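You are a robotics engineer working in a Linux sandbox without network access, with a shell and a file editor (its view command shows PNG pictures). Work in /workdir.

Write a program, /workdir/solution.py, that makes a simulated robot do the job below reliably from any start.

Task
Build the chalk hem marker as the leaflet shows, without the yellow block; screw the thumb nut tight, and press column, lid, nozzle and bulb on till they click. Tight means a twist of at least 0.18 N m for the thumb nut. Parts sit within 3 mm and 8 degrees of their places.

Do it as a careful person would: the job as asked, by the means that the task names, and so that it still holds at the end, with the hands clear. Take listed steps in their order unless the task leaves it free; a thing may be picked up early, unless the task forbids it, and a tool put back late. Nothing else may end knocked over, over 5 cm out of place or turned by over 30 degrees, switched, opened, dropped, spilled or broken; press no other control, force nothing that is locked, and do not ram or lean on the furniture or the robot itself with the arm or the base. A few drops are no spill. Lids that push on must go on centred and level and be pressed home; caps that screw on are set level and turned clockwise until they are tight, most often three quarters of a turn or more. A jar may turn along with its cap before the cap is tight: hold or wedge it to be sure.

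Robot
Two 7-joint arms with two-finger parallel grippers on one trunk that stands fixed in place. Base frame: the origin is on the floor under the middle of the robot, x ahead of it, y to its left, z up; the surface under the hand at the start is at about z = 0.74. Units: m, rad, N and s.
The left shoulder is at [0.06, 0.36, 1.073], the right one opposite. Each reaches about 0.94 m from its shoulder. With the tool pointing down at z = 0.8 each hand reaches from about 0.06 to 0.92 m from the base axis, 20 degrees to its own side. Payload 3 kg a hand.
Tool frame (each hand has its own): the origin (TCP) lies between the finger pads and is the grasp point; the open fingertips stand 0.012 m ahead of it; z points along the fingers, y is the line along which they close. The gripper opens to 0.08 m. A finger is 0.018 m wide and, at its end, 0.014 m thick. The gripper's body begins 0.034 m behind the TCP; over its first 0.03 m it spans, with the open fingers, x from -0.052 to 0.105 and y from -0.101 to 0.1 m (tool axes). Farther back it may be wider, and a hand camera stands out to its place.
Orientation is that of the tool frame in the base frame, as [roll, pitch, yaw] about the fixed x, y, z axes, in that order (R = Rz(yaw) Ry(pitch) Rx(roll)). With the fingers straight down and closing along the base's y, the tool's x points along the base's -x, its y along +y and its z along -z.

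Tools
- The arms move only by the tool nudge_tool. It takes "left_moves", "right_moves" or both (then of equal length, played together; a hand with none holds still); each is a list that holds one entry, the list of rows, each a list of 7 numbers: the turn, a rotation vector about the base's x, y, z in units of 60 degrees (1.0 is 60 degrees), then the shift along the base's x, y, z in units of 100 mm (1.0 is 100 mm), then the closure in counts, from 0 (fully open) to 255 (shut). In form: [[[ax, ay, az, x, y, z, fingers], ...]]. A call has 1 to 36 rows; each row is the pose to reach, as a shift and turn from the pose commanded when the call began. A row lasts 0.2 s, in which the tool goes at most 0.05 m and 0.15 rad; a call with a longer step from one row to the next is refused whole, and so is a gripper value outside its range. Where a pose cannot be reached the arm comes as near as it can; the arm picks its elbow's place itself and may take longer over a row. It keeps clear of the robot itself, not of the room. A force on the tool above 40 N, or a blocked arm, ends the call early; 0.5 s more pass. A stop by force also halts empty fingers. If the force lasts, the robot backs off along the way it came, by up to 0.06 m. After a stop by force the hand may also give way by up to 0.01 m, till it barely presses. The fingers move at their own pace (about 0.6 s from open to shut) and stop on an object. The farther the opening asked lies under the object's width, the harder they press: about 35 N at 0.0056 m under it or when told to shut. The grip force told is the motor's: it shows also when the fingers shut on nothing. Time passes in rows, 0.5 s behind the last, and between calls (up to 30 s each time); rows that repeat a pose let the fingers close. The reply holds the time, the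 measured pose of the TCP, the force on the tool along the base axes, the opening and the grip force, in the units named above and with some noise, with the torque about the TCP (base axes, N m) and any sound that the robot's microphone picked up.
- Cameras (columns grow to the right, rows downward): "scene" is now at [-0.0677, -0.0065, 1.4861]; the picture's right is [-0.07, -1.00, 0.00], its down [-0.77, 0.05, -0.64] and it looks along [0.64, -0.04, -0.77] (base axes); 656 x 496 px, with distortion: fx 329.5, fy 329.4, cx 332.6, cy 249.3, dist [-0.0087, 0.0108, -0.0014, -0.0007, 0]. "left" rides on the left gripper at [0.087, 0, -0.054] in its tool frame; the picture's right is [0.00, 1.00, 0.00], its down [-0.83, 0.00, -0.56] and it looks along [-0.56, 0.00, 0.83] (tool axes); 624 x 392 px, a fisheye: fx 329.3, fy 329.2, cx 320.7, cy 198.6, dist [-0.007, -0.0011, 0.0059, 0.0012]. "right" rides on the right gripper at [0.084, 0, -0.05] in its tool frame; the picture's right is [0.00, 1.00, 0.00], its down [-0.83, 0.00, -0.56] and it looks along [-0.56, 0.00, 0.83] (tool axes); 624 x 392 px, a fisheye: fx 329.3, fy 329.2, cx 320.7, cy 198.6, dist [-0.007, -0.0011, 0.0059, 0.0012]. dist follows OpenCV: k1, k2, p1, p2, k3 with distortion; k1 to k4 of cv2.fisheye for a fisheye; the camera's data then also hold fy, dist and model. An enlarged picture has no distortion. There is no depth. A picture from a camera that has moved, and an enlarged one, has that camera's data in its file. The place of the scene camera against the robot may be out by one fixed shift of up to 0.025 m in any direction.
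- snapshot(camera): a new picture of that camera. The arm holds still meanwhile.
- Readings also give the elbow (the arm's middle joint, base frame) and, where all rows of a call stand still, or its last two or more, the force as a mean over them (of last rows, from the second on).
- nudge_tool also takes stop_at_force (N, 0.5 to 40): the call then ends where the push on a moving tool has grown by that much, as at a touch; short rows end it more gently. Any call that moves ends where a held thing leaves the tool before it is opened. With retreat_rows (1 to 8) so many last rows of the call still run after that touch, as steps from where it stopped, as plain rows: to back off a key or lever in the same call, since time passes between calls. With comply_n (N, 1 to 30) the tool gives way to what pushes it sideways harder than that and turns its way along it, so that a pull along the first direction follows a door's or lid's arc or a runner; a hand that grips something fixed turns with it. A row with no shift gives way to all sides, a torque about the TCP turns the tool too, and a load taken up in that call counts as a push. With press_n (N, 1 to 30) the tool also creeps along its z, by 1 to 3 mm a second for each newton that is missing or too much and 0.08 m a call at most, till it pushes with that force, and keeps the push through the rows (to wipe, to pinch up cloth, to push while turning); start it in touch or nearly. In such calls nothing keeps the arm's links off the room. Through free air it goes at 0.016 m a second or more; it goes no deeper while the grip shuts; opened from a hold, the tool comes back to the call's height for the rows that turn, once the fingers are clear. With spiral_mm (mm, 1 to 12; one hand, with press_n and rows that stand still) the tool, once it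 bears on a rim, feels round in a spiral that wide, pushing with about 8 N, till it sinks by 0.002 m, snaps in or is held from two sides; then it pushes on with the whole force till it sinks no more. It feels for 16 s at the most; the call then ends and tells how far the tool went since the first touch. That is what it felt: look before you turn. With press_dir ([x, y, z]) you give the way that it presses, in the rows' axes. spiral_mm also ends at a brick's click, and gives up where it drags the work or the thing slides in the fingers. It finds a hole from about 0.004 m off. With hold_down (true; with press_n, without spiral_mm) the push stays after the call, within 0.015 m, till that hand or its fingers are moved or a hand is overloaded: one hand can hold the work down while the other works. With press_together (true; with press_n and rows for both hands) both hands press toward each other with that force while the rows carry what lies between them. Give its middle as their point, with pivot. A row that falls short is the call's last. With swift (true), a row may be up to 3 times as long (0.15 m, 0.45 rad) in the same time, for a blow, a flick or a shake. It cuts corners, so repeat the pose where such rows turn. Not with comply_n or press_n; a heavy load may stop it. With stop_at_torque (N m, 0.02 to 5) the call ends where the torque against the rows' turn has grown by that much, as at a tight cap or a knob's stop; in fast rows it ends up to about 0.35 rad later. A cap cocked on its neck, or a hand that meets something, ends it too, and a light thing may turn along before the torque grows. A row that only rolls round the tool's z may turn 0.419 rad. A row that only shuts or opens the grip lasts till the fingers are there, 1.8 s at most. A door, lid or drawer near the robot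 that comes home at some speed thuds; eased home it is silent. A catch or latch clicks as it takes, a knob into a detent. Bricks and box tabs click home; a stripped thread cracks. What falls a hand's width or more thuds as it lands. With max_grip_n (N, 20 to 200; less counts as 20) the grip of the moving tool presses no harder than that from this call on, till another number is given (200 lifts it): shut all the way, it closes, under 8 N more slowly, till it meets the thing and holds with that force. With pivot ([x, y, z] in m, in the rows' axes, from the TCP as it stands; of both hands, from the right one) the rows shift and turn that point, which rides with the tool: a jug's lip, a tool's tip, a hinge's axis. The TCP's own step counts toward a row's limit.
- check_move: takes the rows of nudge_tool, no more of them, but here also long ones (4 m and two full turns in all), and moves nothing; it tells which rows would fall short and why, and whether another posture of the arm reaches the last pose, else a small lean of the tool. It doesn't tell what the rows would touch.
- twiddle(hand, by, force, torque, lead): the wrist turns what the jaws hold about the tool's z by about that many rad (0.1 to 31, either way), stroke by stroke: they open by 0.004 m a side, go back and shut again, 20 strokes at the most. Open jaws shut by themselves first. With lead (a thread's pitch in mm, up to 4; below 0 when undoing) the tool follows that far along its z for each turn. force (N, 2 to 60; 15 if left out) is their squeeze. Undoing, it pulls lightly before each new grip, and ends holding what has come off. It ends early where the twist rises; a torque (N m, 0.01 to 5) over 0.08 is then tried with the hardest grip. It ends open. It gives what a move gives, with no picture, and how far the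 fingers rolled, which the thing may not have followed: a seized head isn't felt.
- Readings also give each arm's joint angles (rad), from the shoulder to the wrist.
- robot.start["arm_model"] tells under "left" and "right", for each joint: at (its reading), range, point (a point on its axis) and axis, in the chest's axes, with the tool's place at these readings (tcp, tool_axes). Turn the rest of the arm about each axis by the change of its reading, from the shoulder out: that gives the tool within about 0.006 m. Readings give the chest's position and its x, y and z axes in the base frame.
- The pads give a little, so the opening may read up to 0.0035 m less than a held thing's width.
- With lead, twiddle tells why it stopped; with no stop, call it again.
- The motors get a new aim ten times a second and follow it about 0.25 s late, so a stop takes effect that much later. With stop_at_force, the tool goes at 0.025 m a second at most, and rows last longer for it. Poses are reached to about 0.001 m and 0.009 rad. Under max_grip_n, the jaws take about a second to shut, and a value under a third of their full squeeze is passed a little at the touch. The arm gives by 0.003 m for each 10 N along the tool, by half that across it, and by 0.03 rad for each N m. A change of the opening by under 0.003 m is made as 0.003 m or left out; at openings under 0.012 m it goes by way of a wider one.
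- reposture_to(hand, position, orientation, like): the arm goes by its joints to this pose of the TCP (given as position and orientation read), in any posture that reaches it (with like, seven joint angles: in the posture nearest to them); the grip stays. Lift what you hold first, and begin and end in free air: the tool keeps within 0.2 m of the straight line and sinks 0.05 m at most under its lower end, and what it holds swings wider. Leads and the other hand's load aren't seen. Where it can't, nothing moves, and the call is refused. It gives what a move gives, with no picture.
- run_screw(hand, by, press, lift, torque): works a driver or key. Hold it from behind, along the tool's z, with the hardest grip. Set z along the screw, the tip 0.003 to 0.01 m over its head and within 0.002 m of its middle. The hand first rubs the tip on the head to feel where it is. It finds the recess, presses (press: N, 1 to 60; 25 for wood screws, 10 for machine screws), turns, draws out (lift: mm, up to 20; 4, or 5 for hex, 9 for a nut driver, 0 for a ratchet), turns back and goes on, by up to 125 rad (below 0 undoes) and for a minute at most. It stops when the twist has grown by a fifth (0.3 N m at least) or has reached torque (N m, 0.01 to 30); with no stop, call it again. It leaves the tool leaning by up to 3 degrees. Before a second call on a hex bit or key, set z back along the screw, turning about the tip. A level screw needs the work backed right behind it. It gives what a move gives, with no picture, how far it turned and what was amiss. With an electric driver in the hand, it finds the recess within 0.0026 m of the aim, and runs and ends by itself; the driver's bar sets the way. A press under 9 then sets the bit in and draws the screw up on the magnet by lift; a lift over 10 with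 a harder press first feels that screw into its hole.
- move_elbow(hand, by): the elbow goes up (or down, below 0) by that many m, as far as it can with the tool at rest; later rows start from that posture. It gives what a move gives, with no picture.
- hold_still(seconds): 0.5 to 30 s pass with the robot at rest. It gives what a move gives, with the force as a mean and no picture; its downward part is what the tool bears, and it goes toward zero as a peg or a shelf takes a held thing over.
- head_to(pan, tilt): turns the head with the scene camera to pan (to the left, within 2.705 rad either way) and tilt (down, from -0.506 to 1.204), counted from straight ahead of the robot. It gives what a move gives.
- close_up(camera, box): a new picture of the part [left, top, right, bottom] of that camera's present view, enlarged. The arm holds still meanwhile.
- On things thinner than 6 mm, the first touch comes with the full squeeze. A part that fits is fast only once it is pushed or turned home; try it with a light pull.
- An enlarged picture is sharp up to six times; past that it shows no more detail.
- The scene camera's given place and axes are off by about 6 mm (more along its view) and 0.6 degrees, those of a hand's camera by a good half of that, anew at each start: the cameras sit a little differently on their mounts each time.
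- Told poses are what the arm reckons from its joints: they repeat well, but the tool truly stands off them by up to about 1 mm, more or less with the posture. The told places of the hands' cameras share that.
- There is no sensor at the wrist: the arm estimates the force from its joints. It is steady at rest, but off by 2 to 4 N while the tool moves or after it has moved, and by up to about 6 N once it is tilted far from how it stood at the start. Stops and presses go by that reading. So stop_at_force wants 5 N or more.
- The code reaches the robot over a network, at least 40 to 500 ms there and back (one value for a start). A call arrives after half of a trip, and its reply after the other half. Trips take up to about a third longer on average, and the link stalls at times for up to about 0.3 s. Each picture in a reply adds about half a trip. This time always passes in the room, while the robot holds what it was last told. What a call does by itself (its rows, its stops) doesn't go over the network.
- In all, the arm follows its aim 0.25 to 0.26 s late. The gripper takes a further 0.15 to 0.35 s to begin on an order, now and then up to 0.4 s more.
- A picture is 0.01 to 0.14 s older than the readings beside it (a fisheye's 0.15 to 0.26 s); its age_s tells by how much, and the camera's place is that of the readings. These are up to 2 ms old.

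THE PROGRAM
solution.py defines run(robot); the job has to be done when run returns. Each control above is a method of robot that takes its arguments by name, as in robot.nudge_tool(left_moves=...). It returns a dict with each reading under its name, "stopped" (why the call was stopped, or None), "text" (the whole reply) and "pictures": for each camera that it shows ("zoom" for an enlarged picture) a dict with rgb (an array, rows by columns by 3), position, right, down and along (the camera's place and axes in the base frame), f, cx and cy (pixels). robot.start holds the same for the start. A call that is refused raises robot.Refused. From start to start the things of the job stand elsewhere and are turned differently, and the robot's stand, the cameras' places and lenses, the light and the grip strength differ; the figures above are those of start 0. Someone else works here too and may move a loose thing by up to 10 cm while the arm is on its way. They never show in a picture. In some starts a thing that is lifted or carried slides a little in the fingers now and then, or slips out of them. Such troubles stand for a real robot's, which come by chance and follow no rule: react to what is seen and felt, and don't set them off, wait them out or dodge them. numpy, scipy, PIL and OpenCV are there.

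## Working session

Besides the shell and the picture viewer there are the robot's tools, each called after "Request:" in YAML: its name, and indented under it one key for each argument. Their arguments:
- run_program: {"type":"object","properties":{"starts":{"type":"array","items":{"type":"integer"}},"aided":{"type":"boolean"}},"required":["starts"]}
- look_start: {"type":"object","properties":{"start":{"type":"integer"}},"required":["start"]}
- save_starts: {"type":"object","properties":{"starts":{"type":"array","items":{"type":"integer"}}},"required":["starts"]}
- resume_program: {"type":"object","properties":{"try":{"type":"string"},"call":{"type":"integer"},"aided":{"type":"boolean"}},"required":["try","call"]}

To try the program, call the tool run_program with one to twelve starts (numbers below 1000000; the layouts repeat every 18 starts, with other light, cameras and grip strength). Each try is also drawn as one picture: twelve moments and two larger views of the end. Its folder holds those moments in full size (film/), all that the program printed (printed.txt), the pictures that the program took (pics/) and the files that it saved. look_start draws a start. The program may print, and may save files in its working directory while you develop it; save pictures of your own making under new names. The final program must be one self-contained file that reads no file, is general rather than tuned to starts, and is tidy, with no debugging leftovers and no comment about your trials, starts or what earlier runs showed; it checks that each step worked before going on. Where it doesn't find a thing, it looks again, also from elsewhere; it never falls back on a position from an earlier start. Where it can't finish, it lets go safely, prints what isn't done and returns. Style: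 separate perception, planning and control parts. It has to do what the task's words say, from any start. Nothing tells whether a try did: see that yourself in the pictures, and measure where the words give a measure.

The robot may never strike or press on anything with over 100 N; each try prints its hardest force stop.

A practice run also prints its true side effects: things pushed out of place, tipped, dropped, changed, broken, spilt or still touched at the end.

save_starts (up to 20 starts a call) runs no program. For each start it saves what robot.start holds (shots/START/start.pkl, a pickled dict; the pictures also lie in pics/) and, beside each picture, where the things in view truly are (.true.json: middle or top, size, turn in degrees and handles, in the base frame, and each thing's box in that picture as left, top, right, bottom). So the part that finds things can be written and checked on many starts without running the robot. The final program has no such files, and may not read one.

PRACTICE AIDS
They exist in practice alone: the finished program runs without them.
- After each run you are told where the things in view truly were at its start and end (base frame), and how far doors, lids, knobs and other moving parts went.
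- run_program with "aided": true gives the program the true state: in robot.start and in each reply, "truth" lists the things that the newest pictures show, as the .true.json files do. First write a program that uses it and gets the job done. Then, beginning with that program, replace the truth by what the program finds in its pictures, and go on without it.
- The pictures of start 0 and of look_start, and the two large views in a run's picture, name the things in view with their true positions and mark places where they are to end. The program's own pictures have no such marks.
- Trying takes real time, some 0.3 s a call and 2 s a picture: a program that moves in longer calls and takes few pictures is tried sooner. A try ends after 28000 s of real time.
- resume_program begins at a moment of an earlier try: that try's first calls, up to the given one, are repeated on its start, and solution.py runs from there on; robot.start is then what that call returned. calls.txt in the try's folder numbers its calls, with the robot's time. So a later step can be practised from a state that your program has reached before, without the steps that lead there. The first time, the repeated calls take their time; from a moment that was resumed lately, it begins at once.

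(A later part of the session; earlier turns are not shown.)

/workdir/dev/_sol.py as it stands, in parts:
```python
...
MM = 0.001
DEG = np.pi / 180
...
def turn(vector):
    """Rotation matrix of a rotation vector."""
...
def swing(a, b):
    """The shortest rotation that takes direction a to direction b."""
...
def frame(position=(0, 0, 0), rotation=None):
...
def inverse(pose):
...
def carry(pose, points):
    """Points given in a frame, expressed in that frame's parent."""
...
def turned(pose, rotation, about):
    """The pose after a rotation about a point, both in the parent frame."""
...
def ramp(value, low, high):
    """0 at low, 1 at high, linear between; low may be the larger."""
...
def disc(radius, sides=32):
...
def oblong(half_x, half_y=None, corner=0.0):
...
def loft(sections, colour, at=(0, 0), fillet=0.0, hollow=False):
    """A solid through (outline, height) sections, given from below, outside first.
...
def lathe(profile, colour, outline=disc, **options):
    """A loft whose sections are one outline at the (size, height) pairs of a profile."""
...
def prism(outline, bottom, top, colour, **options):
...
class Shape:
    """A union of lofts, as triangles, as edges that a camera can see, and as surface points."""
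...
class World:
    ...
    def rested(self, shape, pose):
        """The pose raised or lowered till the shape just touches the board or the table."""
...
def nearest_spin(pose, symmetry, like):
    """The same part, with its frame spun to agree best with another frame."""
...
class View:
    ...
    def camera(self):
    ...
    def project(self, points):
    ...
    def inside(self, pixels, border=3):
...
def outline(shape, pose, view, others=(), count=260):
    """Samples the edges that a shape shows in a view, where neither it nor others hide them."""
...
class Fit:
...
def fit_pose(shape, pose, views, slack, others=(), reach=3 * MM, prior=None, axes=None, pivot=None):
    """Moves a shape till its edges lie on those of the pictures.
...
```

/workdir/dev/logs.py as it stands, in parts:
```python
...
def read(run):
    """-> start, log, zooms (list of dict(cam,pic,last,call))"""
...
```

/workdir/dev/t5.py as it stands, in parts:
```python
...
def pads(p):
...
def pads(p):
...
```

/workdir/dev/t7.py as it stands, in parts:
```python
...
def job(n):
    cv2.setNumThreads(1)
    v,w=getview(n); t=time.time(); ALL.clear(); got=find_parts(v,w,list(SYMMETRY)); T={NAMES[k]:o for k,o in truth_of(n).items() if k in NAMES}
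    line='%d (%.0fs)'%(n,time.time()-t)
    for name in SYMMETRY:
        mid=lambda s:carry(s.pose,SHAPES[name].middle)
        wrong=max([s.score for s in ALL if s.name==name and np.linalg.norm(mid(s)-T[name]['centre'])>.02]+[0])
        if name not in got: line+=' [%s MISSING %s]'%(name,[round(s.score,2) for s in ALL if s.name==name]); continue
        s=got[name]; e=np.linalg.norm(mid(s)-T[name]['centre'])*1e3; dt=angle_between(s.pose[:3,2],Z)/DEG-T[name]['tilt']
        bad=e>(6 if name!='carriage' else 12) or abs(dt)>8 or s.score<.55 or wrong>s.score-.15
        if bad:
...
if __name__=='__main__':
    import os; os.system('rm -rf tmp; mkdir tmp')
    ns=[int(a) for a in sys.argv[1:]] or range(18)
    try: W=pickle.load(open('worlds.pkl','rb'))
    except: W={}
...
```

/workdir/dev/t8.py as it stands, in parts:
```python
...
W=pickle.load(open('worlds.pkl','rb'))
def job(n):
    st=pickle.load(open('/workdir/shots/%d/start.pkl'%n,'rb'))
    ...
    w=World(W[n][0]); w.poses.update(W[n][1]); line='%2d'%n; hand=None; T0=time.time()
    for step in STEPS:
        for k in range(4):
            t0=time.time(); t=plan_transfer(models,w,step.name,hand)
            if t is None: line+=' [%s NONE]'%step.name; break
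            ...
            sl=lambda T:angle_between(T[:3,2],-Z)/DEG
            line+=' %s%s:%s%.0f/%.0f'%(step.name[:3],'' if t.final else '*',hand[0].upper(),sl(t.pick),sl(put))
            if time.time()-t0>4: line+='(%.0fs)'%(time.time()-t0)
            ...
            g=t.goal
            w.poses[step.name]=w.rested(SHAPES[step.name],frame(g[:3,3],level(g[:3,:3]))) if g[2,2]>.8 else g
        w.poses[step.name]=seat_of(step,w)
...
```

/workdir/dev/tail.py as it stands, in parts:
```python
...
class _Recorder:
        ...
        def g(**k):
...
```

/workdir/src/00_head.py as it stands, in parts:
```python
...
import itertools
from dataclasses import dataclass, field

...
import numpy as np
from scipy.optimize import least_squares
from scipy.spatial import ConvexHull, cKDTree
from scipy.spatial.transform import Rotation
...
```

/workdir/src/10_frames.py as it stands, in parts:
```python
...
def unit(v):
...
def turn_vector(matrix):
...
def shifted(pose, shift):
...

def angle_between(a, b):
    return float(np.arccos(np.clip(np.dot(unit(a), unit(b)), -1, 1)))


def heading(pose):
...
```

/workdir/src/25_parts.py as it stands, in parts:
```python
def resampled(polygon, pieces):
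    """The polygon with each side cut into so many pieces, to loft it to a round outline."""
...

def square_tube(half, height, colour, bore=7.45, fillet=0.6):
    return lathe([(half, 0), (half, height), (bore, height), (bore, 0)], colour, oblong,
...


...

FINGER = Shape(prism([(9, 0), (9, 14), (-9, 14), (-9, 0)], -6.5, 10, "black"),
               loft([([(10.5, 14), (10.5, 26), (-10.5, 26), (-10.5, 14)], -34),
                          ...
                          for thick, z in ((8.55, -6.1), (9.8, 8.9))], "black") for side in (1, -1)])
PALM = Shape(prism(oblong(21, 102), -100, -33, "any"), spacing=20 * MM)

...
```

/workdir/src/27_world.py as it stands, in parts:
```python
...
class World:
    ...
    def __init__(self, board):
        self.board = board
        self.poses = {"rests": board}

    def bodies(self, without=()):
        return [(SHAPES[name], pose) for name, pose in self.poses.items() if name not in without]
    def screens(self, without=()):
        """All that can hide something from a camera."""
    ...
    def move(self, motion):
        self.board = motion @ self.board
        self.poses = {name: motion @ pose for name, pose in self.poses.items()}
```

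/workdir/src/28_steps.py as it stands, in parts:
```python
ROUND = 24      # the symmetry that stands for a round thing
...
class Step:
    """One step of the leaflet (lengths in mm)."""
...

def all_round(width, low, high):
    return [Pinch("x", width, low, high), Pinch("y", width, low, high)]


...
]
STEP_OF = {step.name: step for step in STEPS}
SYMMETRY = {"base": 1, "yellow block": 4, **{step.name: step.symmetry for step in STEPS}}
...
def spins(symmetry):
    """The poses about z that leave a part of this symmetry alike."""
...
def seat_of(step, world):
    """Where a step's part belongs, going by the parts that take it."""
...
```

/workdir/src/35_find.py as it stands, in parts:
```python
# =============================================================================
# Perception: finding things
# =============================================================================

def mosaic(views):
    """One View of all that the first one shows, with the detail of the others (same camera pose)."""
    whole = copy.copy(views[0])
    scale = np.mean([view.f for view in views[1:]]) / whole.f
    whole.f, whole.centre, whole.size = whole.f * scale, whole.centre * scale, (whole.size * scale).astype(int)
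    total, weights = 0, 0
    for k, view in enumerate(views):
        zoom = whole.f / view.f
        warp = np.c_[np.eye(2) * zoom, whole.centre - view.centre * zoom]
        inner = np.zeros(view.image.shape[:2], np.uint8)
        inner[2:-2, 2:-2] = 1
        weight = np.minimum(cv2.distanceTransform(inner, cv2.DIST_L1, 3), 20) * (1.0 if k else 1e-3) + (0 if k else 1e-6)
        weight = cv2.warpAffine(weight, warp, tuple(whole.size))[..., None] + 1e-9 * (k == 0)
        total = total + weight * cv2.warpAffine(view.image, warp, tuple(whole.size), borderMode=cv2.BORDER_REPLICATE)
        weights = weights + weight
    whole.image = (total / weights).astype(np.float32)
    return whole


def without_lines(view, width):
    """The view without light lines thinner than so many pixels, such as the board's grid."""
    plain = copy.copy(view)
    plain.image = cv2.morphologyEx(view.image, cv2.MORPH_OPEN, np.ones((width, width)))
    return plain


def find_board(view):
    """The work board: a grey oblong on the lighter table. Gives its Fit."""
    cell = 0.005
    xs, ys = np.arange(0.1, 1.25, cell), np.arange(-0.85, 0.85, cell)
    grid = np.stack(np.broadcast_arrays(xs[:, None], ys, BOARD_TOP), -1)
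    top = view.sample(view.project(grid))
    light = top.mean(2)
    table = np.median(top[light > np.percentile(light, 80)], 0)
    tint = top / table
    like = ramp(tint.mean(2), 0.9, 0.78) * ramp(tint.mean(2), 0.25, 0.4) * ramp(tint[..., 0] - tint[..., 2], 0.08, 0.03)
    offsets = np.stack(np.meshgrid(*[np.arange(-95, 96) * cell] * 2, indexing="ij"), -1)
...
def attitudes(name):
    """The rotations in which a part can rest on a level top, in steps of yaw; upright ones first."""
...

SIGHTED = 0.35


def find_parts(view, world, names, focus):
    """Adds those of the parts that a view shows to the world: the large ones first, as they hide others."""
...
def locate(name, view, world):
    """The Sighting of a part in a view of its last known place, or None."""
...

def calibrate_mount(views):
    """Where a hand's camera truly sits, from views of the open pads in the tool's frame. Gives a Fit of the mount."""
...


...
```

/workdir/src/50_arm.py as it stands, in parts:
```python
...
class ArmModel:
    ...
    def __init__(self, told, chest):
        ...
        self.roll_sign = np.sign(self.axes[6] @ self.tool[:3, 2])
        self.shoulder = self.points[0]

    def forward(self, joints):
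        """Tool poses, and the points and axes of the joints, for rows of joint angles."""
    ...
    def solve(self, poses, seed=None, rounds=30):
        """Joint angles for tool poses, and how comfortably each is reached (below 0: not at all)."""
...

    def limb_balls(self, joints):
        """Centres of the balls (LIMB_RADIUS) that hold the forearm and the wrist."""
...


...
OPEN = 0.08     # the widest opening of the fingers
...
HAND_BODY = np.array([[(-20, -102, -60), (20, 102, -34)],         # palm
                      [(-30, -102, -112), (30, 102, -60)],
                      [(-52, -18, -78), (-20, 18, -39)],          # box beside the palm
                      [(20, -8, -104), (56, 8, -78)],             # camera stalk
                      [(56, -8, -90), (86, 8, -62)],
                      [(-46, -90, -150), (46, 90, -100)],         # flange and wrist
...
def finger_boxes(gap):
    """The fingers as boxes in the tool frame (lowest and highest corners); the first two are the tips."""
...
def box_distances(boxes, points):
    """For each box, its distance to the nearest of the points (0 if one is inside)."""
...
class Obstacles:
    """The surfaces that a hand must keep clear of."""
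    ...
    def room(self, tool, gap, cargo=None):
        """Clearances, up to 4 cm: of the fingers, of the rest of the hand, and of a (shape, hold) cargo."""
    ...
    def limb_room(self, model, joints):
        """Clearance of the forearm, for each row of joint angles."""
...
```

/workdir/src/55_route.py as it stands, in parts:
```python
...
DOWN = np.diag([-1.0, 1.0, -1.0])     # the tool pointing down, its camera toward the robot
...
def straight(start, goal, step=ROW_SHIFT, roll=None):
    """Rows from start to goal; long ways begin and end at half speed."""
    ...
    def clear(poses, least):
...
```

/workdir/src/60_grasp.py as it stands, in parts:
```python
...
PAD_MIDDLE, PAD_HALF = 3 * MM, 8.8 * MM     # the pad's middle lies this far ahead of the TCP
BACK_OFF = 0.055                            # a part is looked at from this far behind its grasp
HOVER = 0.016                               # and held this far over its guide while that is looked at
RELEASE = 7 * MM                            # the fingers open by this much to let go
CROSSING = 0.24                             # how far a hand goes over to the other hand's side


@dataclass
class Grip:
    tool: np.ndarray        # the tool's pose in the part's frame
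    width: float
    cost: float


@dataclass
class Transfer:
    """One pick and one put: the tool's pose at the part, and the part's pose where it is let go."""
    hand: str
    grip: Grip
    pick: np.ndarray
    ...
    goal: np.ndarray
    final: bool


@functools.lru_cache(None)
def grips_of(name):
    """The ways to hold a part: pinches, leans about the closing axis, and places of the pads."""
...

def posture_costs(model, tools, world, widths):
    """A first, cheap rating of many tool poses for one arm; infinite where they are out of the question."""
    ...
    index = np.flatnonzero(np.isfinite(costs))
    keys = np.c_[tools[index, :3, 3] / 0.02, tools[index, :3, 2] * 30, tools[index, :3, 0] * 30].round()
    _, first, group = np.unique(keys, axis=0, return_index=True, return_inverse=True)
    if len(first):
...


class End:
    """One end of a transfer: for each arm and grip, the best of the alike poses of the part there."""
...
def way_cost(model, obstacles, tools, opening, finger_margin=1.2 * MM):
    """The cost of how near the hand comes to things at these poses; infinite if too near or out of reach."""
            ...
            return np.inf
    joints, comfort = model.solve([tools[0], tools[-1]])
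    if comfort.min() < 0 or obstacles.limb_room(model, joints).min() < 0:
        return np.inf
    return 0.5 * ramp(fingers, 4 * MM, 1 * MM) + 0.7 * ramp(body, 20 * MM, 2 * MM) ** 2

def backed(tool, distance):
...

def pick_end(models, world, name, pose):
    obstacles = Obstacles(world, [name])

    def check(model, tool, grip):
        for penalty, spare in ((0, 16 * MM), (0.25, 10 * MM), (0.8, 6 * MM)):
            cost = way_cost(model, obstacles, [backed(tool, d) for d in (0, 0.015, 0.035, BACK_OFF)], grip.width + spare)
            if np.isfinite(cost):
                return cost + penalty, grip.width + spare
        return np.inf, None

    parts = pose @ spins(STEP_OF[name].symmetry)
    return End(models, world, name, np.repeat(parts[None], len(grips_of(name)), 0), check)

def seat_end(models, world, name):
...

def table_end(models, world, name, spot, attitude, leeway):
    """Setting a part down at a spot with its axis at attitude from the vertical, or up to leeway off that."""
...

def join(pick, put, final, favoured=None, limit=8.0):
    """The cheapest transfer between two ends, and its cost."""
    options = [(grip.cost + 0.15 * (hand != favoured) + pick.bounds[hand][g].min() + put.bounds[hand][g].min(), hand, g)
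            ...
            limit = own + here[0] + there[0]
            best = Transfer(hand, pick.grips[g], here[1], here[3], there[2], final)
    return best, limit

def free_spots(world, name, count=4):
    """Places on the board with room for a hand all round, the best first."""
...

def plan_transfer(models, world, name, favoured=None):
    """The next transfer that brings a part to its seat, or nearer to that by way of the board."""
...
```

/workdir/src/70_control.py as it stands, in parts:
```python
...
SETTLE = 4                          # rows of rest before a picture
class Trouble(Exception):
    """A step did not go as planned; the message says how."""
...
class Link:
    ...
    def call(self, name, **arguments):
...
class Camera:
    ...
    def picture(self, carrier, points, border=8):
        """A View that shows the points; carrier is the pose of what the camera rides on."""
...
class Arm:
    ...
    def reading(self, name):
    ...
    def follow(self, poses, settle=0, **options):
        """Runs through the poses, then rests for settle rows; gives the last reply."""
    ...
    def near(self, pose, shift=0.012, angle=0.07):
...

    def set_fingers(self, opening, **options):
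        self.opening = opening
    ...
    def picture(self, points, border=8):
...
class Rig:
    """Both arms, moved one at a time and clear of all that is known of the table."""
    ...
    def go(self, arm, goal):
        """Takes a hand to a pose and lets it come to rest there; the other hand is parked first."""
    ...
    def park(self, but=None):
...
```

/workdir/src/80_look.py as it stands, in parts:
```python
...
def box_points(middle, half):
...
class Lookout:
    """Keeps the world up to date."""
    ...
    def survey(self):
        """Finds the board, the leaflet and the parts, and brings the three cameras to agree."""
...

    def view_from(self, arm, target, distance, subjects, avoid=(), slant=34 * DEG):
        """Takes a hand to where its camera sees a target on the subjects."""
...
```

```bash
cd /workdir && python3 - <<'E'
s=open('src/25_parts.py').read()
a=s.index('def square_tube'); b=s.index('FINGER = ')
s=s[:a]+'''def square_tube(half, height, colour, fillet=0.65):
    return lathe([(half, 0), (half, height), (7.5, height), (7.5, 0)], colour, oblong, fillet=fillet, hollow=True)


def square_peg(half, chamfer, bottom, top, at):
    return lathe([(half, bottom), (half, top - chamfer), (half - chamfer, top)], "any", oblong, at=at)


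def rounded_bar(half_x, half_y, bottom, top, radius, colour):
    steps = [(radius * (1 - np.sin(a * DEG)), radius * (1 - np.cos(a * DEG))) for a in (10, 35, 62, 90)]
    levels = [(inset, bottom + rise) for inset, rise in steps] + [(inset, top - rise) for inset, rise in steps[::-1]]
    return loft([(oblong(half_x - inset, half_y - inset, radius - inset), z) for inset, z in levels], colour)


# Each shape has its origin in the middle of its underside and stands as it does in the marker.
BASE_HALF, BASE_TOP = np.array([0.08, 0.055]), 13.4
BASE_PEG, CUP, NOZZLE_PEG, BULB_PEG = (48, 12), (-44, 4), (-44, -36), (-92, 4)
PLATE = [(-14, 19.9), (-29, 26.9), (-100.6, 20.6), (-105.5, 15.8), (-105.5, -12.2), (-56, -47.9), (-30.3, -47.9),
         (-14, -13.7)]
FAN = [(4.9, -9), (-4.9, -9), (-11.9, -33), (-11.9, -35.9), (11.9, -35.9), (11.9, -33)]
BULB = [(8.95, 0), (8.95, 12), (7.95, 12.01), (9.55, 14), (12.5, 18), (15.7, 23), (17.8, 28), (18.9, 33),
        (19, 38), (18.15, 43), (16.5, 47), (13.5, 51), (9.3, 54), (3, 55.9)]
NOZZLE = [(resampled(oblong(half), 6), z) for half, z in ((4.4, 10), (4.4, 0), (9, 0), (9, 49))] \\
    + [(np.roll(disc(radius, 24), -3, 0), z) for radius, z in ((4.15, 49), (3.45, 48.3), (3.45, 40))]
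SHAPES = {
    "base": Shape(prism(oblong(80, 55, 14), 2.5, BASE_TOP, "green", fillet=1),
                  prism(oblong(65, 40), 0, 2.5, "any"),
                  square_peg(7, 1.6, BASE_TOP, 28, BASE_PEG), spacing=4 * MM),
    "column": Shape(prism(oblong(14.1), 0, 18, "any", fillet=0.7),
                    lathe([(7, 18), (7, 108), (5, 110)], "cream", oblong),
                    lathe([(3, 110), (3, 123.5), (2, 125)], "any")),
    "blue block": Shape(square_tube(13, 28, "blue")),
    "red block": Shape(square_tube(13, 14.1, "red")),
    "yellow block": Shape(square_tube(13, 20, "brass")),
    "carriage": Shape(square_tube(13.95, 30, "green", fillet=0.8),
                      prism(PLATE, 0, 5, "green", fillet=1),
                      lathe([(19.5, 5), (19.5, 15.1), (16.7, 15.1), (16.7, 5)], "green", at=CUP, hollow=True, fillet=0.5),
                      square_peg(4, 1.2, 5, 15, NOZZLE_PEG),
                      lathe([(3.95, 5), (3.95, 12.4), (2.8, 15)], "brass", at=BULB_PEG)),
    "sleeve": Shape(square_tube(11.9, 22.1, "black")),
    "nut": Shape(loft([(resampled(disc(15.1, 12), 3), 0), (resampled(disc(15.1, 12), 3), 11.05),
                       (disc(3.3, 36), 11.05), (disc(3.3, 36), 0)], "brass", hollow=True)),
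    "jar": Shape(lathe([(14.7, 0), (16, 1.6), (16, 13), (16, 27), (16, 34), (13.5, 34), (13.5, 41), (12.7, 42),
                        (10.75, 42), (10.75, 26)], ["white"] * 2 + ["blue"] + ["white"] * 5 + ["any"])),
    "sieve": Shape(lathe([(8.85, 0), (9.8, 0.95), (9.8, 13), (8.75, 13), (8.75, 10.5)], "brass")),
    "lid": Shape(lathe([(17.2, 0), (17.2, 14), (16.2, 15), (4.15, 15), (3.45, 14.3), (3.45, 8), (14, 8), (14, 0)],
                       "black", hollow=True)),
    "nozzle": Shape(loft(NOZZLE, "cream"), prism(FAN, 0, 6.1, "cream", fillet=0.9)),
    "pipe": Shape(rounded_bar(6, 27, 8, 20, 2.5, "brass"),
                  *[lathe([(1.8, 0), (2.75, 1.9), (2.75, 8)], "brass", at=(0, y)) for y in (-20, 20)]),
    "bulb": Shape(lathe(BULB, ["black"] * 2 + ["red"] * 11)),
}

'''+s[b:]
open('src/25_parts.py','w').write(s)

s=open('src/28_steps.py').read()
a=s.index('@dataclass\nclass Pinch'); b=s.index('@dataclass\nclass Step')
s=s[:a]+'''@dataclass
class Pinch:
    """Two faces by which the pads may take a part (lengths in mm)."""
    width: float
    low: float              # the stretch of the part's height that they cover
    high: float
    breadth: float = 0      # half their breadth; 0 on a round part
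    spin: float = 0         # the pads close along the part's y, turned so many degrees about its z
    tip: float = 0          # and tipped by so many toward its z


'''+s[b:]
a=s.index('def all_round'); b=s.index('STEP_OF =')
s=s[:a]+'''def square(width, low, high):
    return [Pinch(width, low, high, width / 2, spin) for spin in (0, 90)]


STEPS = [
    Step("column", "base", (*BASE_PEG, BASE_TOP), 14.6, 4, square(14, 70, 107)[:1], fixing="clicks", righting=0),
    Step("blue block", "column", (0, 0, 18), 107, 4, square(26, 0, 28)[:1], drop=48),
    Step("red block", "column", (0, 0, 46), 79, 4, square(26, 0, 14)[:1], drop=34),
    Step("carriage", "column", (0, 0, 60), 65, 1, square(28, 12, 30), drop=4, righting=10),
    Step("sleeve", "column", (0, 0, 90), 35, 4, square(24, 0, 22)[:1]),
    Step("nut", "column", (0, 0, 112), 13, ROUND, [Pinch(29.5, 0, 11)], fixing="screws", righting=30),
    Step("jar", "carriage", (*CUP, 5), 10, ROUND, [Pinch(32, 12, 34)], righting=10),
    Step("sieve", "jar", (0, 0, 26), 16, ROUND, [Pinch(19.6, 1, 13)], drop=13, righting=30),
    Step("lid", "jar", (0, 0, 34), 8, ROUND, [Pinch(34.4, 0, 14)], fixing="clicks", righting=30),
    Step("nozzle", "carriage", (*NOZZLE_PEG, 5), 10, 1, square(18, 16, 49), fixing="clicks", righting=5),
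    Step("pipe", "carriage", (-44, -16, 46), 8, 2, [Pinch(12, 10, 18, 10, 90), Pinch(54, 10, 18, 4)], righting=0),
    Step("bulb", "carriage", (*BULB_PEG, 5), 10, ROUND,
         [Pinch(38, 30, 41), Pinch(39.5, 31, 40, tip=25), Pinch(39.5, 31, 40, tip=-25), Pinch(56, 24, 32, 4, tip=90)],
         fixing="clicks", righting=0),
]
'''+s[b:]
open('src/28_steps.py','w').write(s)

s=open('src/60_grasp.py').read()
a=s.index('@functools.lru_cache(None)\ndef grips_of'); b=s.index('def posture_costs')
s=s[:a]+'''LEANS = sorted({sign * lean for lean in (0, 12, 22, 33, 45, 56, 68, 80, 90, 112, 135, 158) for sign in (1, -1)} | {180})


@functools.lru_cache(None)
def grips_of(name):
    """The ways to hold a part: pinches, leans about the closing axis, and places of the pads."""
    step, shape, grips = STEP_OF[name], SHAPES[name], []
    for pinch, side, lean in itertools.product(step.pinches, (0, 180) if step.symmetry == 1 else (0,), LEANS):
        middle, half = (pinch.high + pinch.low) / 2, (pinch.high - pinch.low) / 2
        faces = frame(middle * MM * Z, turn((side + pinch.spin) * DEG * Z) @ turn(pinch.tip * DEG * X))
        patch = np.array([(x, 0, z) for x in np.linspace(-1, 1, 9) * pinch.breadth for z in np.arange(0.25 - half, half, 0.5)])
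        rotation = turn(lean * DEG * Y) @ DOWN
        backs = (0, 3, 6, 9) if lean and pinch.breadth else (0, 3, 6) if lean else (0,)
        for depth, back in itertools.product(np.arange(-4, min(2 * half + 4, 20), 2 if half < 12 else 3), backs):
            tool = frame((half - depth) * MM * Z - (PAD_MIDDLE + back * MM) * rotation[:, 2], rotation)
            on_pad = np.abs(carry(inverse(tool), patch * MM) - PAD_MIDDLE * Z).max(1) < PAD_HALF - 0.5 * MM
            contact = on_pad.mean() * 2 * half * max(pinch.breadth * MM / PAD_HALF, 1)
            points = carry(inverse(faces @ tool), shape.points)
            if (contact < 4.5 or box_distances(finger_boxes((pinch.width + 3) * MM), points).min() == 0
                    or box_distances(HAND_BODY, points).min() < 4 * MM):
                continue
            cost = 1.2 * ramp(contact, 12, 4) ** 2 + 0.006 * abs(lean) + 0.03 * back + 0.01 * depth + 1.0 * bool(pinch.tip)
            grips.append(Grip(faces @ tool, pinch.width * MM, cost))
    return grips


'''+s[b:]
s=s.replace('''    joints, comfort = model.solve([tools[0], tools[-1]])
    if comfort.min() < 0 or obstacles.limb_room(model, joints).min() < 0:
        return np.inf
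''','''    joints, comfort = map(np.array, zip(model.posture(tools[0]), model.posture(tools[-1])))
    if comfort.min() < 0 or obstacles.limb_room(model, joints).min() < 0:
        return np.inf
''')
s=s.replace('''    keys = np.c_[tools[index, :3, 3] / 0.02, tools[index, :3, 2] * 30, tools[index, :3, 0] * 30].round()
    _, first, group = np.unique(keys, axis=0''','''    _, first, group = np.unique(model.cells(tools[index]), axis=0''')
a=s.index('def table_end'); b=s.index('def join')
s=s[:a]+'''def table_end(models, world, name, rests, leeway):
    """Setting a part down at one of the resting poses, or up to leeway off them about the closing axis."""
    shape, obstacles = SHAPES[name], Obstacles(world, [name])
    offs = sorted({0, leeway, -leeway}, key=abs)

    @functools.lru_cache(None)
    def choices(axis):
        poses = [turned(rest, turn(off * rest[:3, :3] @ axis), carry(rest, shape.middle)) for off in offs for rest in rests]
        return [world.rested(shape, pose) for pose in poses]

    def check(model, tool, grip):
        opening = min(grip.width + 2 * RELEASE, OPEN)
        return way_cost(model, obstacles, [tool, backed(tool, 0.025), backed(tool, BACK_OFF)], opening), opening

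    parts = np.array([choices(tuple(grip.tool[:3, 1].round(3))) for grip in grips_of(name)])
    end = End(models, world, name, parts, check)
    end.bounds = {hand: bounds + 0.8 * np.repeat(offs, len(rests)).astype(bool) for hand, bounds in end.bounds.items()}
    return end


'''+s[b:]
s=s.replace('''def join(pick, put, final, favoured=None, limit=8.0):
    """The cheapest transfer between two ends, and its cost."""''','''def least_cost(pick, put):
    """What a transfer between two ends costs at the least."""
    own = np.array([grip.cost for grip in pick.grips])
    return min((own + pick.bounds[hand].min(1) + put.bounds[hand].min(1)).min() for hand in pick.bounds)


def join(pick, put, final, favoured=None, limit=8.0):
    """The cheapest transfer between two ends that costs less than the limit, or None."""''')
s=s.replace('''here[3], there[2], final)
    return best, limit''','''here[3], there[2], final, limit)
    return best''')
s=s.replace('''    final: bool
''','''    final: bool
    cost: float
''')
a=s.index('def plan_transfer'); 
s=s[:a]+'''def rests_at(world, name, spot, rotation, count=12):
    """Poses in which a part rests at a spot, in so many steps of yaw."""
    shape = SHAPES[name]
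    rest = world.rested(shape, frame(spot - rotation @ shape.middle, rotation))
    return [turned(rest, spin[:3, :3], spot) for spin in spins(count)]


def plan_transfer(models, world, name, favoured=None):
    """The next transfer of a part: to its seat, else to stand it up on the board, else to lay it down afresh."""
    step, pose = STEP_OF[name], world.poses[name]
    pick, seat = pick_end(models, world, name, pose), seat_end(models, world, name)
    best = join(pick, seat, True, favoured)
    if best and best.cost < GOOD_ENOUGH:
        return best
    least, spots, stands = best.cost if best else np.inf, free_spots(world, name), []
    for spot in spots if name != "bulb" else []:
        stands.append(table_end(models, world, name, rests_at(world, name, spot, np.eye(3)), step.righting * DEG))
        first = join(pick, stands[-1], False, favoured)
        if first:
            upright = world.rested(SHAPES[name], level(first.goal))
            second = join(pick_end(models, world, name, upright), seat, True, first.hand)
            if second and first.cost + second.cost + STOP_OVER < least:
                best, least = first, first.cost + second.cost + STOP_OVER
        if least < 2 * GOOD_ENOUGH and best is first:
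            break
    if best and least < 3 * GOOD_ENOUGH:
        return best
    lying = max(attitudes(name), key=lambda rotation: rotation[2] @ pose[2, :3])
    onward = [seat] + stands[:1]
    for spot in spots:
        rests = rests_at(world, name, spot, lying, 8)
        picks = [pick_end(models, world, name, rest) for rest in rests]
        for k in np.argsort([min(least_cost(again, end) for end in onward) for again in picks]):
            second = next(filter(None, (join(picks[k], end, True, limit=5.0) for end in onward)), None)
            first = second and join(pick, table_end(models, world, name, list(rests[k] @ spins(step.symmetry)), 15 * DEG),
                                    False, favoured)
            if first:
                return first
    return best


def level(pose):
    """The nearest pose whose z is upright."""
    return frame(pose[:3, 3], swing(pose[:3, 2], Z) @ pose[:3, :3])


'''
s=s.replace('''CROSSING = 0.24 ''','''GOOD_ENOUGH, STOP_OVER = 3.0, 1.0           # costs: of a transfer that needs no better, and of setting a part down
CROSSING = 0.24 ''')
open('src/60_grasp.py','w').write(s)
s=open('src/50_arm.py').read()
s=s.replace('''        self.shoulder = self.points[0]
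''','''        self.shoulder = self.points[0]
        self.solved = {}
''')
s=s.replace('''    def limb_balls''','''    @staticmethod
    def cells(poses):
        """Keys that are equal for tool poses so close that one posture stands for all."""
        return np.c_[poses[:, :3, 3] / 0.015, poses[:, :3, 2] * 30, poses[:, :3, 0] * 30].round()

    def posture(self, pose):
        """Like solve, for one pose and only roughly."""
        key = tuple(self.cells(pose[None])[0])
        if key not in self.solved:
            self.solved[key] = [result[0] for result in self.solve(pose)]
        return self.solved[key]

    def limb_balls''')
open('src/50_arm.py','w').write(s)
s=open('dev/t8.py').read()
s=s.replace("frame(g[:3,3],level(g[:3,:3]))","level(g)").replace("sl(t.pick),sl(put))","sl(t.pick),sl(put))+('c%.1f'%t.cost if t.cost>2.5 else '')")
s=s.replace("    for step in STEPS:\n","    for step in STEPS:\n        if ONLY and step.name not in ONLY: w.poses[step.name]=seat_of(step,w); continue\n").replace("def job(n):","import os\nONLY=os.environ.get('ONLY')\ndef job(n):")
open('dev/t8.py','w').write(s)
s=open('dev/t7.py').read()
s=s.replace("ALL.clear(); got=find_parts(v,w,list(SYMMETRY))","ALL=[]; got=find_parts(v,w,list(SYMMETRY),w.board[:3,3])")
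open('dev/t7.py','w').write(s)
E
cd dev; export OMP_NUM_THREADS=1 OPENBLAS_NUM_THREADS=1; time python3 t7.py; timeout 400 python3 t8.py 3 6 9 11 12 15
```

```text
3 (12s)
0 (12s) [pipe e1 dt12 0.89/0.00]
4 (10s) [nut e8 dt1 0.37/0.00] [bulb e12 dt-8 0.80/0.00]
1 (11s) [blue block e3 dt80 0.44/0.00]
5 (10s) [pipe e8 dt-7 0.76/0.00]
2 (10s)
9 (10s)
6 (11s)
10 (10s)
7 (10s) [pipe e4 dt158 0.56/0.00]
11 (10s) [pipe e8 dt64 0.67/0.00]
8 (10s)
12 (10s) [pipe e4 dt12 0.71/0.00]
15 (11s) [sleeve e1 dt7 0.42/0.00]
13 (10s)
16 (10s)
17 (10s)
14 (12s)
 6 col:L12/12 blu:L11/12 red:L8/12 car:R0/0 sle:L12/12 nut:L1/0 jar:R16/22 sie:R0/0 lid:R0/0 noz*:R34/56 noz:R0/0 pip:R12/12 bul:R30/60c5.7(19s) 36s
 3 col:L0/1 blu:L12/11 red:L3/1 car:L0/1 sle:L12/11 nut*:L20/15(4s) nut:L0/1 jar:R0/1 sie:R2/1 lid:R0/1 noz*:R22/22(6s) noz*:R45/45c3.1 noz:R12/11 pip:R12/13 bul:R41/50c3.0(22s) 49s
11 col:L0/0 blu:L0/0 red:L11/12 car:L1/0 sle:L1/0 nut:L0/0 jar:R12/12 sie:R12/12 lid:R0/0 noz*:R34/51c4.4 noz:R12/12 [pipe NONE] bul*:R14/17(10s) bul:R31/56 26s
12 col:L0/1 blu:L22/21 red:L12/11 car:L12/11 sle:L1/1 nut:L0/1 jar:L0/1 sie:R12/11(4s) lid:R12/11 noz*:R34/56c2.6 noz:R12/11 pip:R21/21 bul:R28/44 17s
 9 col:L0/0 blu:L12/12 red:L7/22 car:R0/0 sle:R2/0 nut:R0/0 jar:R0/0 sie:R11/12(5s) lid:R12/12 [nozzle NONE] pip:R1/0 bul:L41/33 65s
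15 col:L0/1 blu:L12/11 red:L14/44 car:L0/1 sle:R18/21 nut:L0/1 jar:L12/11 sie:R12/11(4s) lid:R12/11 noz*:R22/22(5s) noz*:R34/51c4.4 noz:R12/11 pip:R1/1 bul:R30/44 20s
real	1m36.689s
user	3m2.043s
sys	0m7.227s
```

```bash
cd /workdir && python3 - <<'E'
s=open('src/27_world.py').read()
s=s.replace('''        self.poses = {"rests": board}
''','''        self.poses = {"rests": board}
        self.built = ["base"]       # the parts that are together
''')
s=s.replace('''        self.poses = {name: motion @ pose for name, pose in self.poses.items()}
''','''        self.poses = {name: motion @ pose for name, pose in self.poses.items()}

    def correct(self, name, pose):
        """Takes a built part's new pose; the others follow it along the board."""
        old = self.poses[name]
        spin = turn(turn_vector(pose[:3, :3] @ old[:3, :3].T)[2] * Z)
        motion = turned(frame((pose - old)[:3, 3] * (1, 1, 0)), spin, pose[:3, 3])
        self.poses.update({other: motion @ self.poses[other] for other in self.built})
        self.poses[name] = pose
''')
open('src/27_world.py','w').write(s)

s=open('src/35_find.py').read()
s=s.replace('''def calibrate_mount''','''def fit_held(name, hold, view, others):
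    """Fits a part between the fingers, where it may have slid or swung. Gives a Fit in the tool's frame."""
    shape, tool = SHAPES[name], view.tool
    wobble = 5 * DEG if name == "bulb" else 1.5 * DEG
    slack = [2 * MM, 0.7 * MM, 1.5 * MM, wobble, 5 * DEG, wobble]
    slips = [np.eye(4)] + [frame((x * MM, 0, z * MM), turn(swung * DEG * Y))
                           for x, z, swung in itertools.product((0, -5, 5), (0, 5), (0, -14, 14))][1:]
    best = Fit(tool @ hold)
    for slip in slips:
        fit = fit_pose(shape, tool @ slip @ hold, [view], slack, others, 3 * MM, axes=tool[:3, :3],
                       pivot=carry(inverse(hold), PAD_MIDDLE * Z))
        best = max(best, fit, key=lambda entry: entry.support)
        if best.support > SURE:
            break
    best.pose = inverse(tool) @ best.pose
    return best


def fit_built(name, pose, views, others, shift=2 * MM):
    """Fits a part of the marker, which stands level but may have been pushed along the board."""
    spin = 0.01 * DEG if SYMMETRY[name] == ROUND else 2 * DEG
    slack = [shift, shift, 0.8 * MM, 0.4 * DEG, 0.4 * DEG, spin]
    return max((fit_pose(SHAPES[name], level(pose), views, slack, others, reach) for reach in (shift, 2.5 * shift)),
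               key=lambda fit: fit.support)


def calibrate_mount''',1)
s=s.replace('SIGHTED = 0.35\n','SIGHTED, SURE = 0.35, 0.65      # scores from which a part counts as seen, and as seen well\n')
open('src/35_find.py','w').write(s)
s=open('src/60_grasp.py').read()
a=s.index('def level(pose)'); lv=s[a:]; s=s[:a]
s=s.replace('''def pick_end(models, world, name, pose):
    obstacles = Obstacles(world, [name])

    def check(model, tool, grip):
        for penalty, spare in ((0, 16 * MM), (0.25, 10 * MM), (0.8, 6 * MM)):
            cost = way_cost(model, obstacles, [backed(tool, d) for d in (0, 0.015, 0.035, BACK_OFF)], grip.width + spare)
            if np.isfinite(cost):
                return cost + penalty, grip.width + spare
        return np.inf, None

    parts = pose @ spins(STEP_OF[name].symmetry)
''','''def pick_cost(obstacles, model, tool, grip):
    """The cost of going in to a grasp, and the widest opening for which there is room."""
    for penalty, spare in ((0, 16 * MM), (0.25, 10 * MM), (0.8, 6 * MM)):
        cost = way_cost(model, obstacles, [backed(tool, d) for d in (0, 0.015, 0.035, BACK_OFF)], grip.width + spare)
        if np.isfinite(cost):
            return cost + penalty, grip.width + spare
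    return np.inf, None


def pick_end(models, world, name, pose):
    check = functools.partial(pick_cost, Obstacles(world, [name]))
    parts = pose @ spins(STEP_OF[name].symmetry)
''')
s=s.replace('''def rests_at(''','''def adapted(transfer, model, world, name):
    """The same transfer for the part's corrected pose, or None if it no longer suits."""
    was = transfer.pick @ inverse(transfer.grip.tool)
    pose = nearest_spin(world.poses[name], SYMMETRY[name], was)
    if angle_between(pose[:3, 2], was[:3, 2]) > 15 * DEG:
        return None
    obstacles = Obstacles(world, [name])
    for rise in (0, 1 * MM, 2 * MM):
        pick = shifted(pose @ transfer.grip.tool, rise * Z)
        cost, opening = pick_cost(obstacles, model, pick, transfer.grip)
        if np.isfinite(cost):
            return replace(transfer, pick=pick, opening=opening, grip=replace(transfer.grip, tool=inverse(pose) @ pick))
    return None


def rests_at(''')
open('src/60_grasp.py','w').write(s)
s=open('src/10_frames.py').read()
s=s.replace('def angle_between',lv.rstrip()+'\n\n\ndef angle_between')
open('src/10_frames.py','w').write(s)
s=open('src/00_head.py').read()
s=s.replace('import dataclass, field','import dataclass, replace').replace('from scipy.optimize import least_squares\n','')
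open('src/00_head.py','w').write(s)

s=open('src/70_control.py').read()
s=s.replace('''    def set_fingers(self''','''    def creep(self, goal, force, step=4 * MM):
        """Goes slowly toward a pose; tells whether it met something on the way."""
        return bool(self.follow(straight(self.aim, goal, step), 1, stop_at_force=force)["stopped"])

    def trim(self, pose):
        """Goes to a pose close by, and takes out what the arm falls short of it."""
        self.follow(straight(self.aim, pose, 0.01), SETTLE)
        for _ in range(3):
            error = (pose - self.tool)[:3, 3]
            if np.linalg.norm(error[:2]) < 0.2 * MM:
                break
            self.follow([shifted(self.aim, 0.8 * error * (1, 1, 0))], SETTLE)

    def set_fingers(self''')
open('src/70_control.py','w').write(s)

s=open('src/80_look.py').read()
s=s.replace('''    def view_from(''','''    def inspect(self, arm, name):
        """Looks at a loose part and its neighbours from where the hand is; tells whether the part is there."""
        world, middle = self.world, self.world.middle(name)
        view = arm.picture(box_points(middle, np.array([1, 1, 0.4]) * (SHAPES[name].radius + 0.02)), 0)
        sighting = locate(name, view, world)
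        NOTE("inspect", name, sighting and (round(sighting.score, 2), ((sighting.middle - middle) / MM).round(1), round(angle_between(sighting.pose[:3, 2], Z) / DEG, 1)))
        if sighting:
            world.poses[name] = sighting.pose
            DRAW(view, world.bodies(), f"{name} {sighting.score:.2f}")
        return bool(sighting)

    def sight_seat(self, arm, step):
        """Measures a held part, and what takes it, in one picture."""
        world, shape = self.world, SHAPES[step.name]
        seat = seat_of(step, world)
        lower_end = shape.corners[np.linalg.norm(shape.corners[:, :2], axis=1) < 0.03]
        mouth = carry(seat, lower_end * (1, 1, 0) + step.entry * MM * Z)
        view = arm.picture(np.r_[carry(arm.tool @ arm.cargo[1], lower_end), mouth, mouth - 0.025 * Z], 14)
        held = fit_held(step.name, arm.cargo[1], view, world.screens())
        NOTE("held", step.name, round(held.support, 2), DELTA(arm.cargo[1], held.pose))
        if held.support < SIGHTED:
            raise Trouble(f"the {step.name} does not show between the fingers")
        arm.cargo = shape, held.pose
        for name in ("lid", "nozzle") if step.name == "pipe" else (step.on,):
            guide = fit_built(name, world.poses[name], [view], world.screens([name]) + [(shape, view.tool @ held.pose)])
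            NOTE("guide", name, round(guide.support, 2), guide.count, DELTA(world.poses[name], guide.pose))
            if guide.support < SIGHTED:
                raise Trouble(f"the {name} is not where it was")
            world.correct(name, guide.pose)
        DRAW(view, world.bodies() + [(shape, view.tool @ held.pose)], f"{step.name} {held.support:.2f} {guide.support:.2f}")

    def check_seat(self, arm, step):
        """How far a part that was let go lies off its seat, as (distance, angle); the world takes its pose."""
        world, shape = self.world, SHAPES[step.name]
        seat = nearest_spin(seat_of(step, world), step.symmetry, world.poses[step.name])
        view = arm.picture(carry(seat, shape.corners), 25)
        slack = [1 * MM, 1 * MM, 3 * MM, 3 * DEG, 3 * DEG, 3 * DEG]
        fit = fit_pose(shape, seat, [view], slack, world.screens([step.name]), 2.5 * MM)
        NOTE("seated", step.name, round(fit.support, 2), fit.count, DELTA(seat, fit.pose))
        world.poses[step.name] = fit.pose
        DRAW(view, world.bodies(), f"{step.name} seated {fit.support:.2f}")
        return fit

    def view_from(''')
open('src/80_look.py','w').write(s)

open('src/85_handle.py','w').write('''# =============================================================================
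# Handling
# =============================================================================

TOUCH = 8       # the force (N) that counts as meeting something


class Handler:
    """Picks parts up, puts them down and fits them."""

    def __init__(self, rig, lookout):
        self.rig, self.lookout, self.world = rig, lookout, rig.world

    def approach(self, name):
        """Plans a transfer and brings the open hand behind its grasp, with the part seen from there."""
        transfer = None
        for _ in range(5):
            busy = next((hand for hand, arm in self.rig.arms.items() if not arm.parked), None)
            transfer = transfer or plan_transfer(self.rig.models, self.world, name, busy)
            if not transfer:
                raise Trouble(f"there is no way to take the {name}")
            arm = self.rig.arms[transfer.hand]
            NOTE("plan", name, transfer.hand, transfer.final, round(transfer.cost, 1), "slant", round(angle_between(transfer.pick[:3, 2], -Z) / DEG), round(angle_between((transfer.goal @ transfer.grip.tool)[:3, 2], -Z) / DEG), "tcp", (transfer.grip.tool[:3, 3] / MM).round(1))
            arm.opening = transfer.opening
            self.rig.go(arm, backed(transfer.pick, BACK_OFF))
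            if not self.lookout.inspect(arm, name):
                raise Trouble(f"the {name} is not where it was")
            transfer = adapted(transfer, arm.model, self.world, name)
            if transfer and arm.near(backed(transfer.pick, BACK_OFF), 0.01, 0.15):
                return transfer
        raise Trouble(f"the {name} does not keep still")

    def grasp(self, arm, name, transfer):
        arm.opening = transfer.opening
        arm.follow(straight(arm.aim, backed(transfer.pick, BACK_OFF - 0.015), 0.02))
        if arm.creep(transfer.pick, TOUCH) and not arm.near(transfer.pick, 2 * MM):
            arm.follow(straight(arm.aim, backed(arm.aim, BACK_OFF), 0.02))
            raise Trouble(f"the fingers met something on the way to the {name}")
        arm.set_fingers(0)
        NOTE("grasp", name, arm.gap, arm.reading("finger_force"), arm.reading("wrist_force"))
        if not -5 * MM < arm.gap - transfer.grip.width < 2 * MM:
            self.release(arm, transfer.opening, backed(arm.aim, BACK_OFF))
            raise Trouble(f"the fingers did not close on the {name}")
        arm.cargo = SHAPES[name], inverse(transfer.grip.tool)
        del self.world.poses[name]
        arm.follow(straight(arm.aim, shifted(arm.aim, 0.025 * Z), 0.01))

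    def release(self, arm, opening, retreat):
        arm.set_fingers(opening)
        arm.cargo = None
        arm.follow(straight(arm.aim, retreat, 0.015), SETTLE)

    def set_down(self, arm, name, transfer):
        shape = SHAPES[name]
        self.rig.go(arm, shifted(transfer.goal @ transfer.grip.tool, 0.02 * Z))
        view = arm.picture(carry(arm.tool @ arm.cargo[1], shape.corners), 20)
        held = fit_held(name, arm.cargo[1], view, self.world.screens())
        NOTE("held", name, round(held.support, 2), DELTA(arm.cargo[1], held.pose))
        DRAW(view, [(shape, view.tool @ held.pose)], f"{name} {held.support:.2f}")
        tool = transfer.goal @ inverse(held.pose)
        arm.follow(straight(arm.aim, shifted(tool, 0.008 * Z), 0.01))
        touched = arm.creep(shifted(tool, -0.002 * Z), 6, 1.5 * MM)
        NOTE("set down", touched, DELTA(tool, arm.tool))
        self.world.poses[name] = self.world.rested(shape, settled(name, arm.tool @ held.pose))
        self.release(arm, min(transfer.grip.width + 2 * RELEASE, OPEN), backed(arm.aim, BACK_OFF))

    def fit(self, arm, step, transfer):
        """Brings the held part onto its guide and down it, fixes it and lets go."""
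        def tool_at(height):
            seat = nearest_spin(seat_of(step, self.world), step.symmetry, transfer.goal)
            return shifted(seat, height * Z) @ inverse(arm.cargo[1])

        entry = step.entry * MM
        hover = tool_at(entry + HOVER)
        self.rig.go(arm, shifted(hover, -0.012 * unit(hover[:3, 0] * (1, 1, 0))))
        self.lookout.sight_seat(arm, step)
        arm.follow(straight(arm.aim, tool_at(entry + HOVER), 0.01))
        arm.trim(tool_at(entry + 3 * MM))
        NOTE("trim", DELTA(tool_at(entry + 3 * MM), arm.tool), DELTA(tool_at(entry + 3 * MM), arm.aim))
        goal = step.drop * MM if step.drop else -3 * MM
        met = arm.creep(shifted(arm.aim, (goal - entry - 3 * MM) * Z), TOUCH, 2 * MM)
        height = (arm.tool - tool_at(0))[2, 3]
        NOTE("down", met, DELTA(tool_at(0), arm.tool), arm.reading("wrist_force"), SOUND(self.rig.link.readings))
        if step.fixing == "screws":
            for _ in range(3):
                reply = self.rig.link.call("twiddle", hand=arm.hand, by=20, force=20, torque=0.25, lead=1.0)
                arm.aim = arm.tool
                NOTE("twiddle", DELTA(tool_at(0), arm.tool), EXTRA(reply))
                if reply["stopped"]:
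                    break
        elif height > max(entry - 2 * MM, goal + 3 * MM):
            raise Trouble(f"the {step.name} did not go in")
        if step.fixing == "clicks":
            reply = arm.follow([arm.aim] * 8, press_n=25, press_dir=[0, 0, -1])
            NOTE("press", DELTA(tool_at(0), arm.tool), arm.reading("wrist_force"), EXTRA(reply))
        self.world.poses[step.name] = tool_at(0) @ arm.cargo[1]
        self.world.built.append(step.name)
        self.release(arm, transfer.grip.width + RELEASE, shifted(arm.aim, (entry + HOVER + 0.02 - height) * Z))
        self.lookout.check_seat(arm, step)


def settled(name, pose):
    """The pose into which a part that is let go on the board tips."""
    rest = max(attitudes(name), key=lambda rotation: rotation[2] @ pose[2, :3])
    return turned(pose, swing(pose[:3, :3] @ rest[2], Z), carry(pose, SHAPES[name].middle)) if SYMMETRY[name] != ROUND or rest[2, 2] > 0.99 else pose


''')
open('src/90_job.py','w').write('''# =============================================================================
# The job
# =============================================================================

class Job:
    def __init__(self, robot):
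        self.rig = Rig(robot)
        self.world = self.rig.world
        self.lookout = Lookout(self.rig)
        self.handler = Handler(self.rig, self.lookout)

    def do(self, step):
        while step.name not in self.world.built:
            transfer = self.handler.approach(step.name)
            arm = self.rig.arms[transfer.hand]
            self.handler.grasp(arm, step.name, transfer)
            if transfer.final:
                self.handler.fit(arm, step, transfer)
            else:
                self.handler.set_down(arm, step.name, transfer)

    def build(self):
        self.lookout.survey()
        for step in STEPS:
            self.do(step)
        self.rig.park()


def run(robot):
    try:
        Job(robot).build()
    except Trouble as trouble:
        print(f"Not done: {trouble}.")
''')
t=open('dev/tail.py').read()
t+='''_N=[0]
def NOTE(*a): print('[%d]'%(len(REC.log)),*a,flush=True)
def DELTA(a,b):
    return 'd%s r%s'%(' '.join('%.1f'%v for v in (b-a)[:3,3]*1e3),' '.join('%.1f'%v for v in turn_vector(b[:3,:3]@a[:3,:3].T)/DEG))
def EXTRA(r): return {k:v for k,v in r.items() if not k.startswith(('left_','right_','chest','head','pictures','text','clock','truth')) and v is not None}
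SOUND=EXTRA
def DRAW(view,bodies,label):
    im=np.ascontiguousarray(np.clip(view.image*1.2,0,255).astype(np.uint8))
    for i,(sh,T) in enumerate(bodies):
        if len(sh.edge_ends)<3 or sh is SHAPES['leaflet'] or not view.inside(view.project(carry(T,sh.probes))).any(): continue
        l=outline(sh,T,view,[b for j,b in enumerate(bodies) if j!=i],count=150)
        for q,r in zip(l.pixels,l.rim): cv2.circle(im,(int(q[0]*16),int(q[1]*16)),16,(0,255,0) if r else (255,0,255),-1,cv2.LINE_AA,4)
    im=np.ascontiguousarray(im[::-1,::-1]); cv2.putText(im,label,(5,28),0,.9,(255,255,0),2,cv2.LINE_AA)
    cv2.imwrite('d%03d_%d.jpg'%(len(REC.log),_N[0]),im[...,::-1]); _N[0]+=1
_do=Job.do
def _do_marked(self,step):
    r=self.rig
    st=dict(start=r.link.robot.start,readings={k:v for k,v in r.link.readings.items() if k!='pictures'},board=r.world.board,poses=r.world.poses,built=r.world.built,scene=(r.scene.mount,r.scene.grey),
        arms={h:(a.camera.mount,a.camera.grey,a.aim,a.opening) for h,a in r.arms.items()},call=len(REC.log))
    if step.name not in r.world.built:
        _pickle.dump(st,open('cp_%s.pkl'%step.name.split()[0],'wb')); NOTE('=====',step.name,'t=%.0f'%r.link.readings['clock'])
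    _do(self,step)
Job.do=_do_marked
'''
open('dev/tail.py','w').write(t)
E
sed -i 's/^PAD_MIDDLE, PAD_HALF = .*$//' src/60_grasp.py; sed -i 's/^PALM = Shape/PAD_MIDDLE, PAD_HALF = 3 * MM, 8.8 * MM     # the middle of a pad lies this far ahead of the TCP\nPALM = Shape/' src/25_parts.py; ./build.sh dev/tail.py
```

```text
(no output)
```

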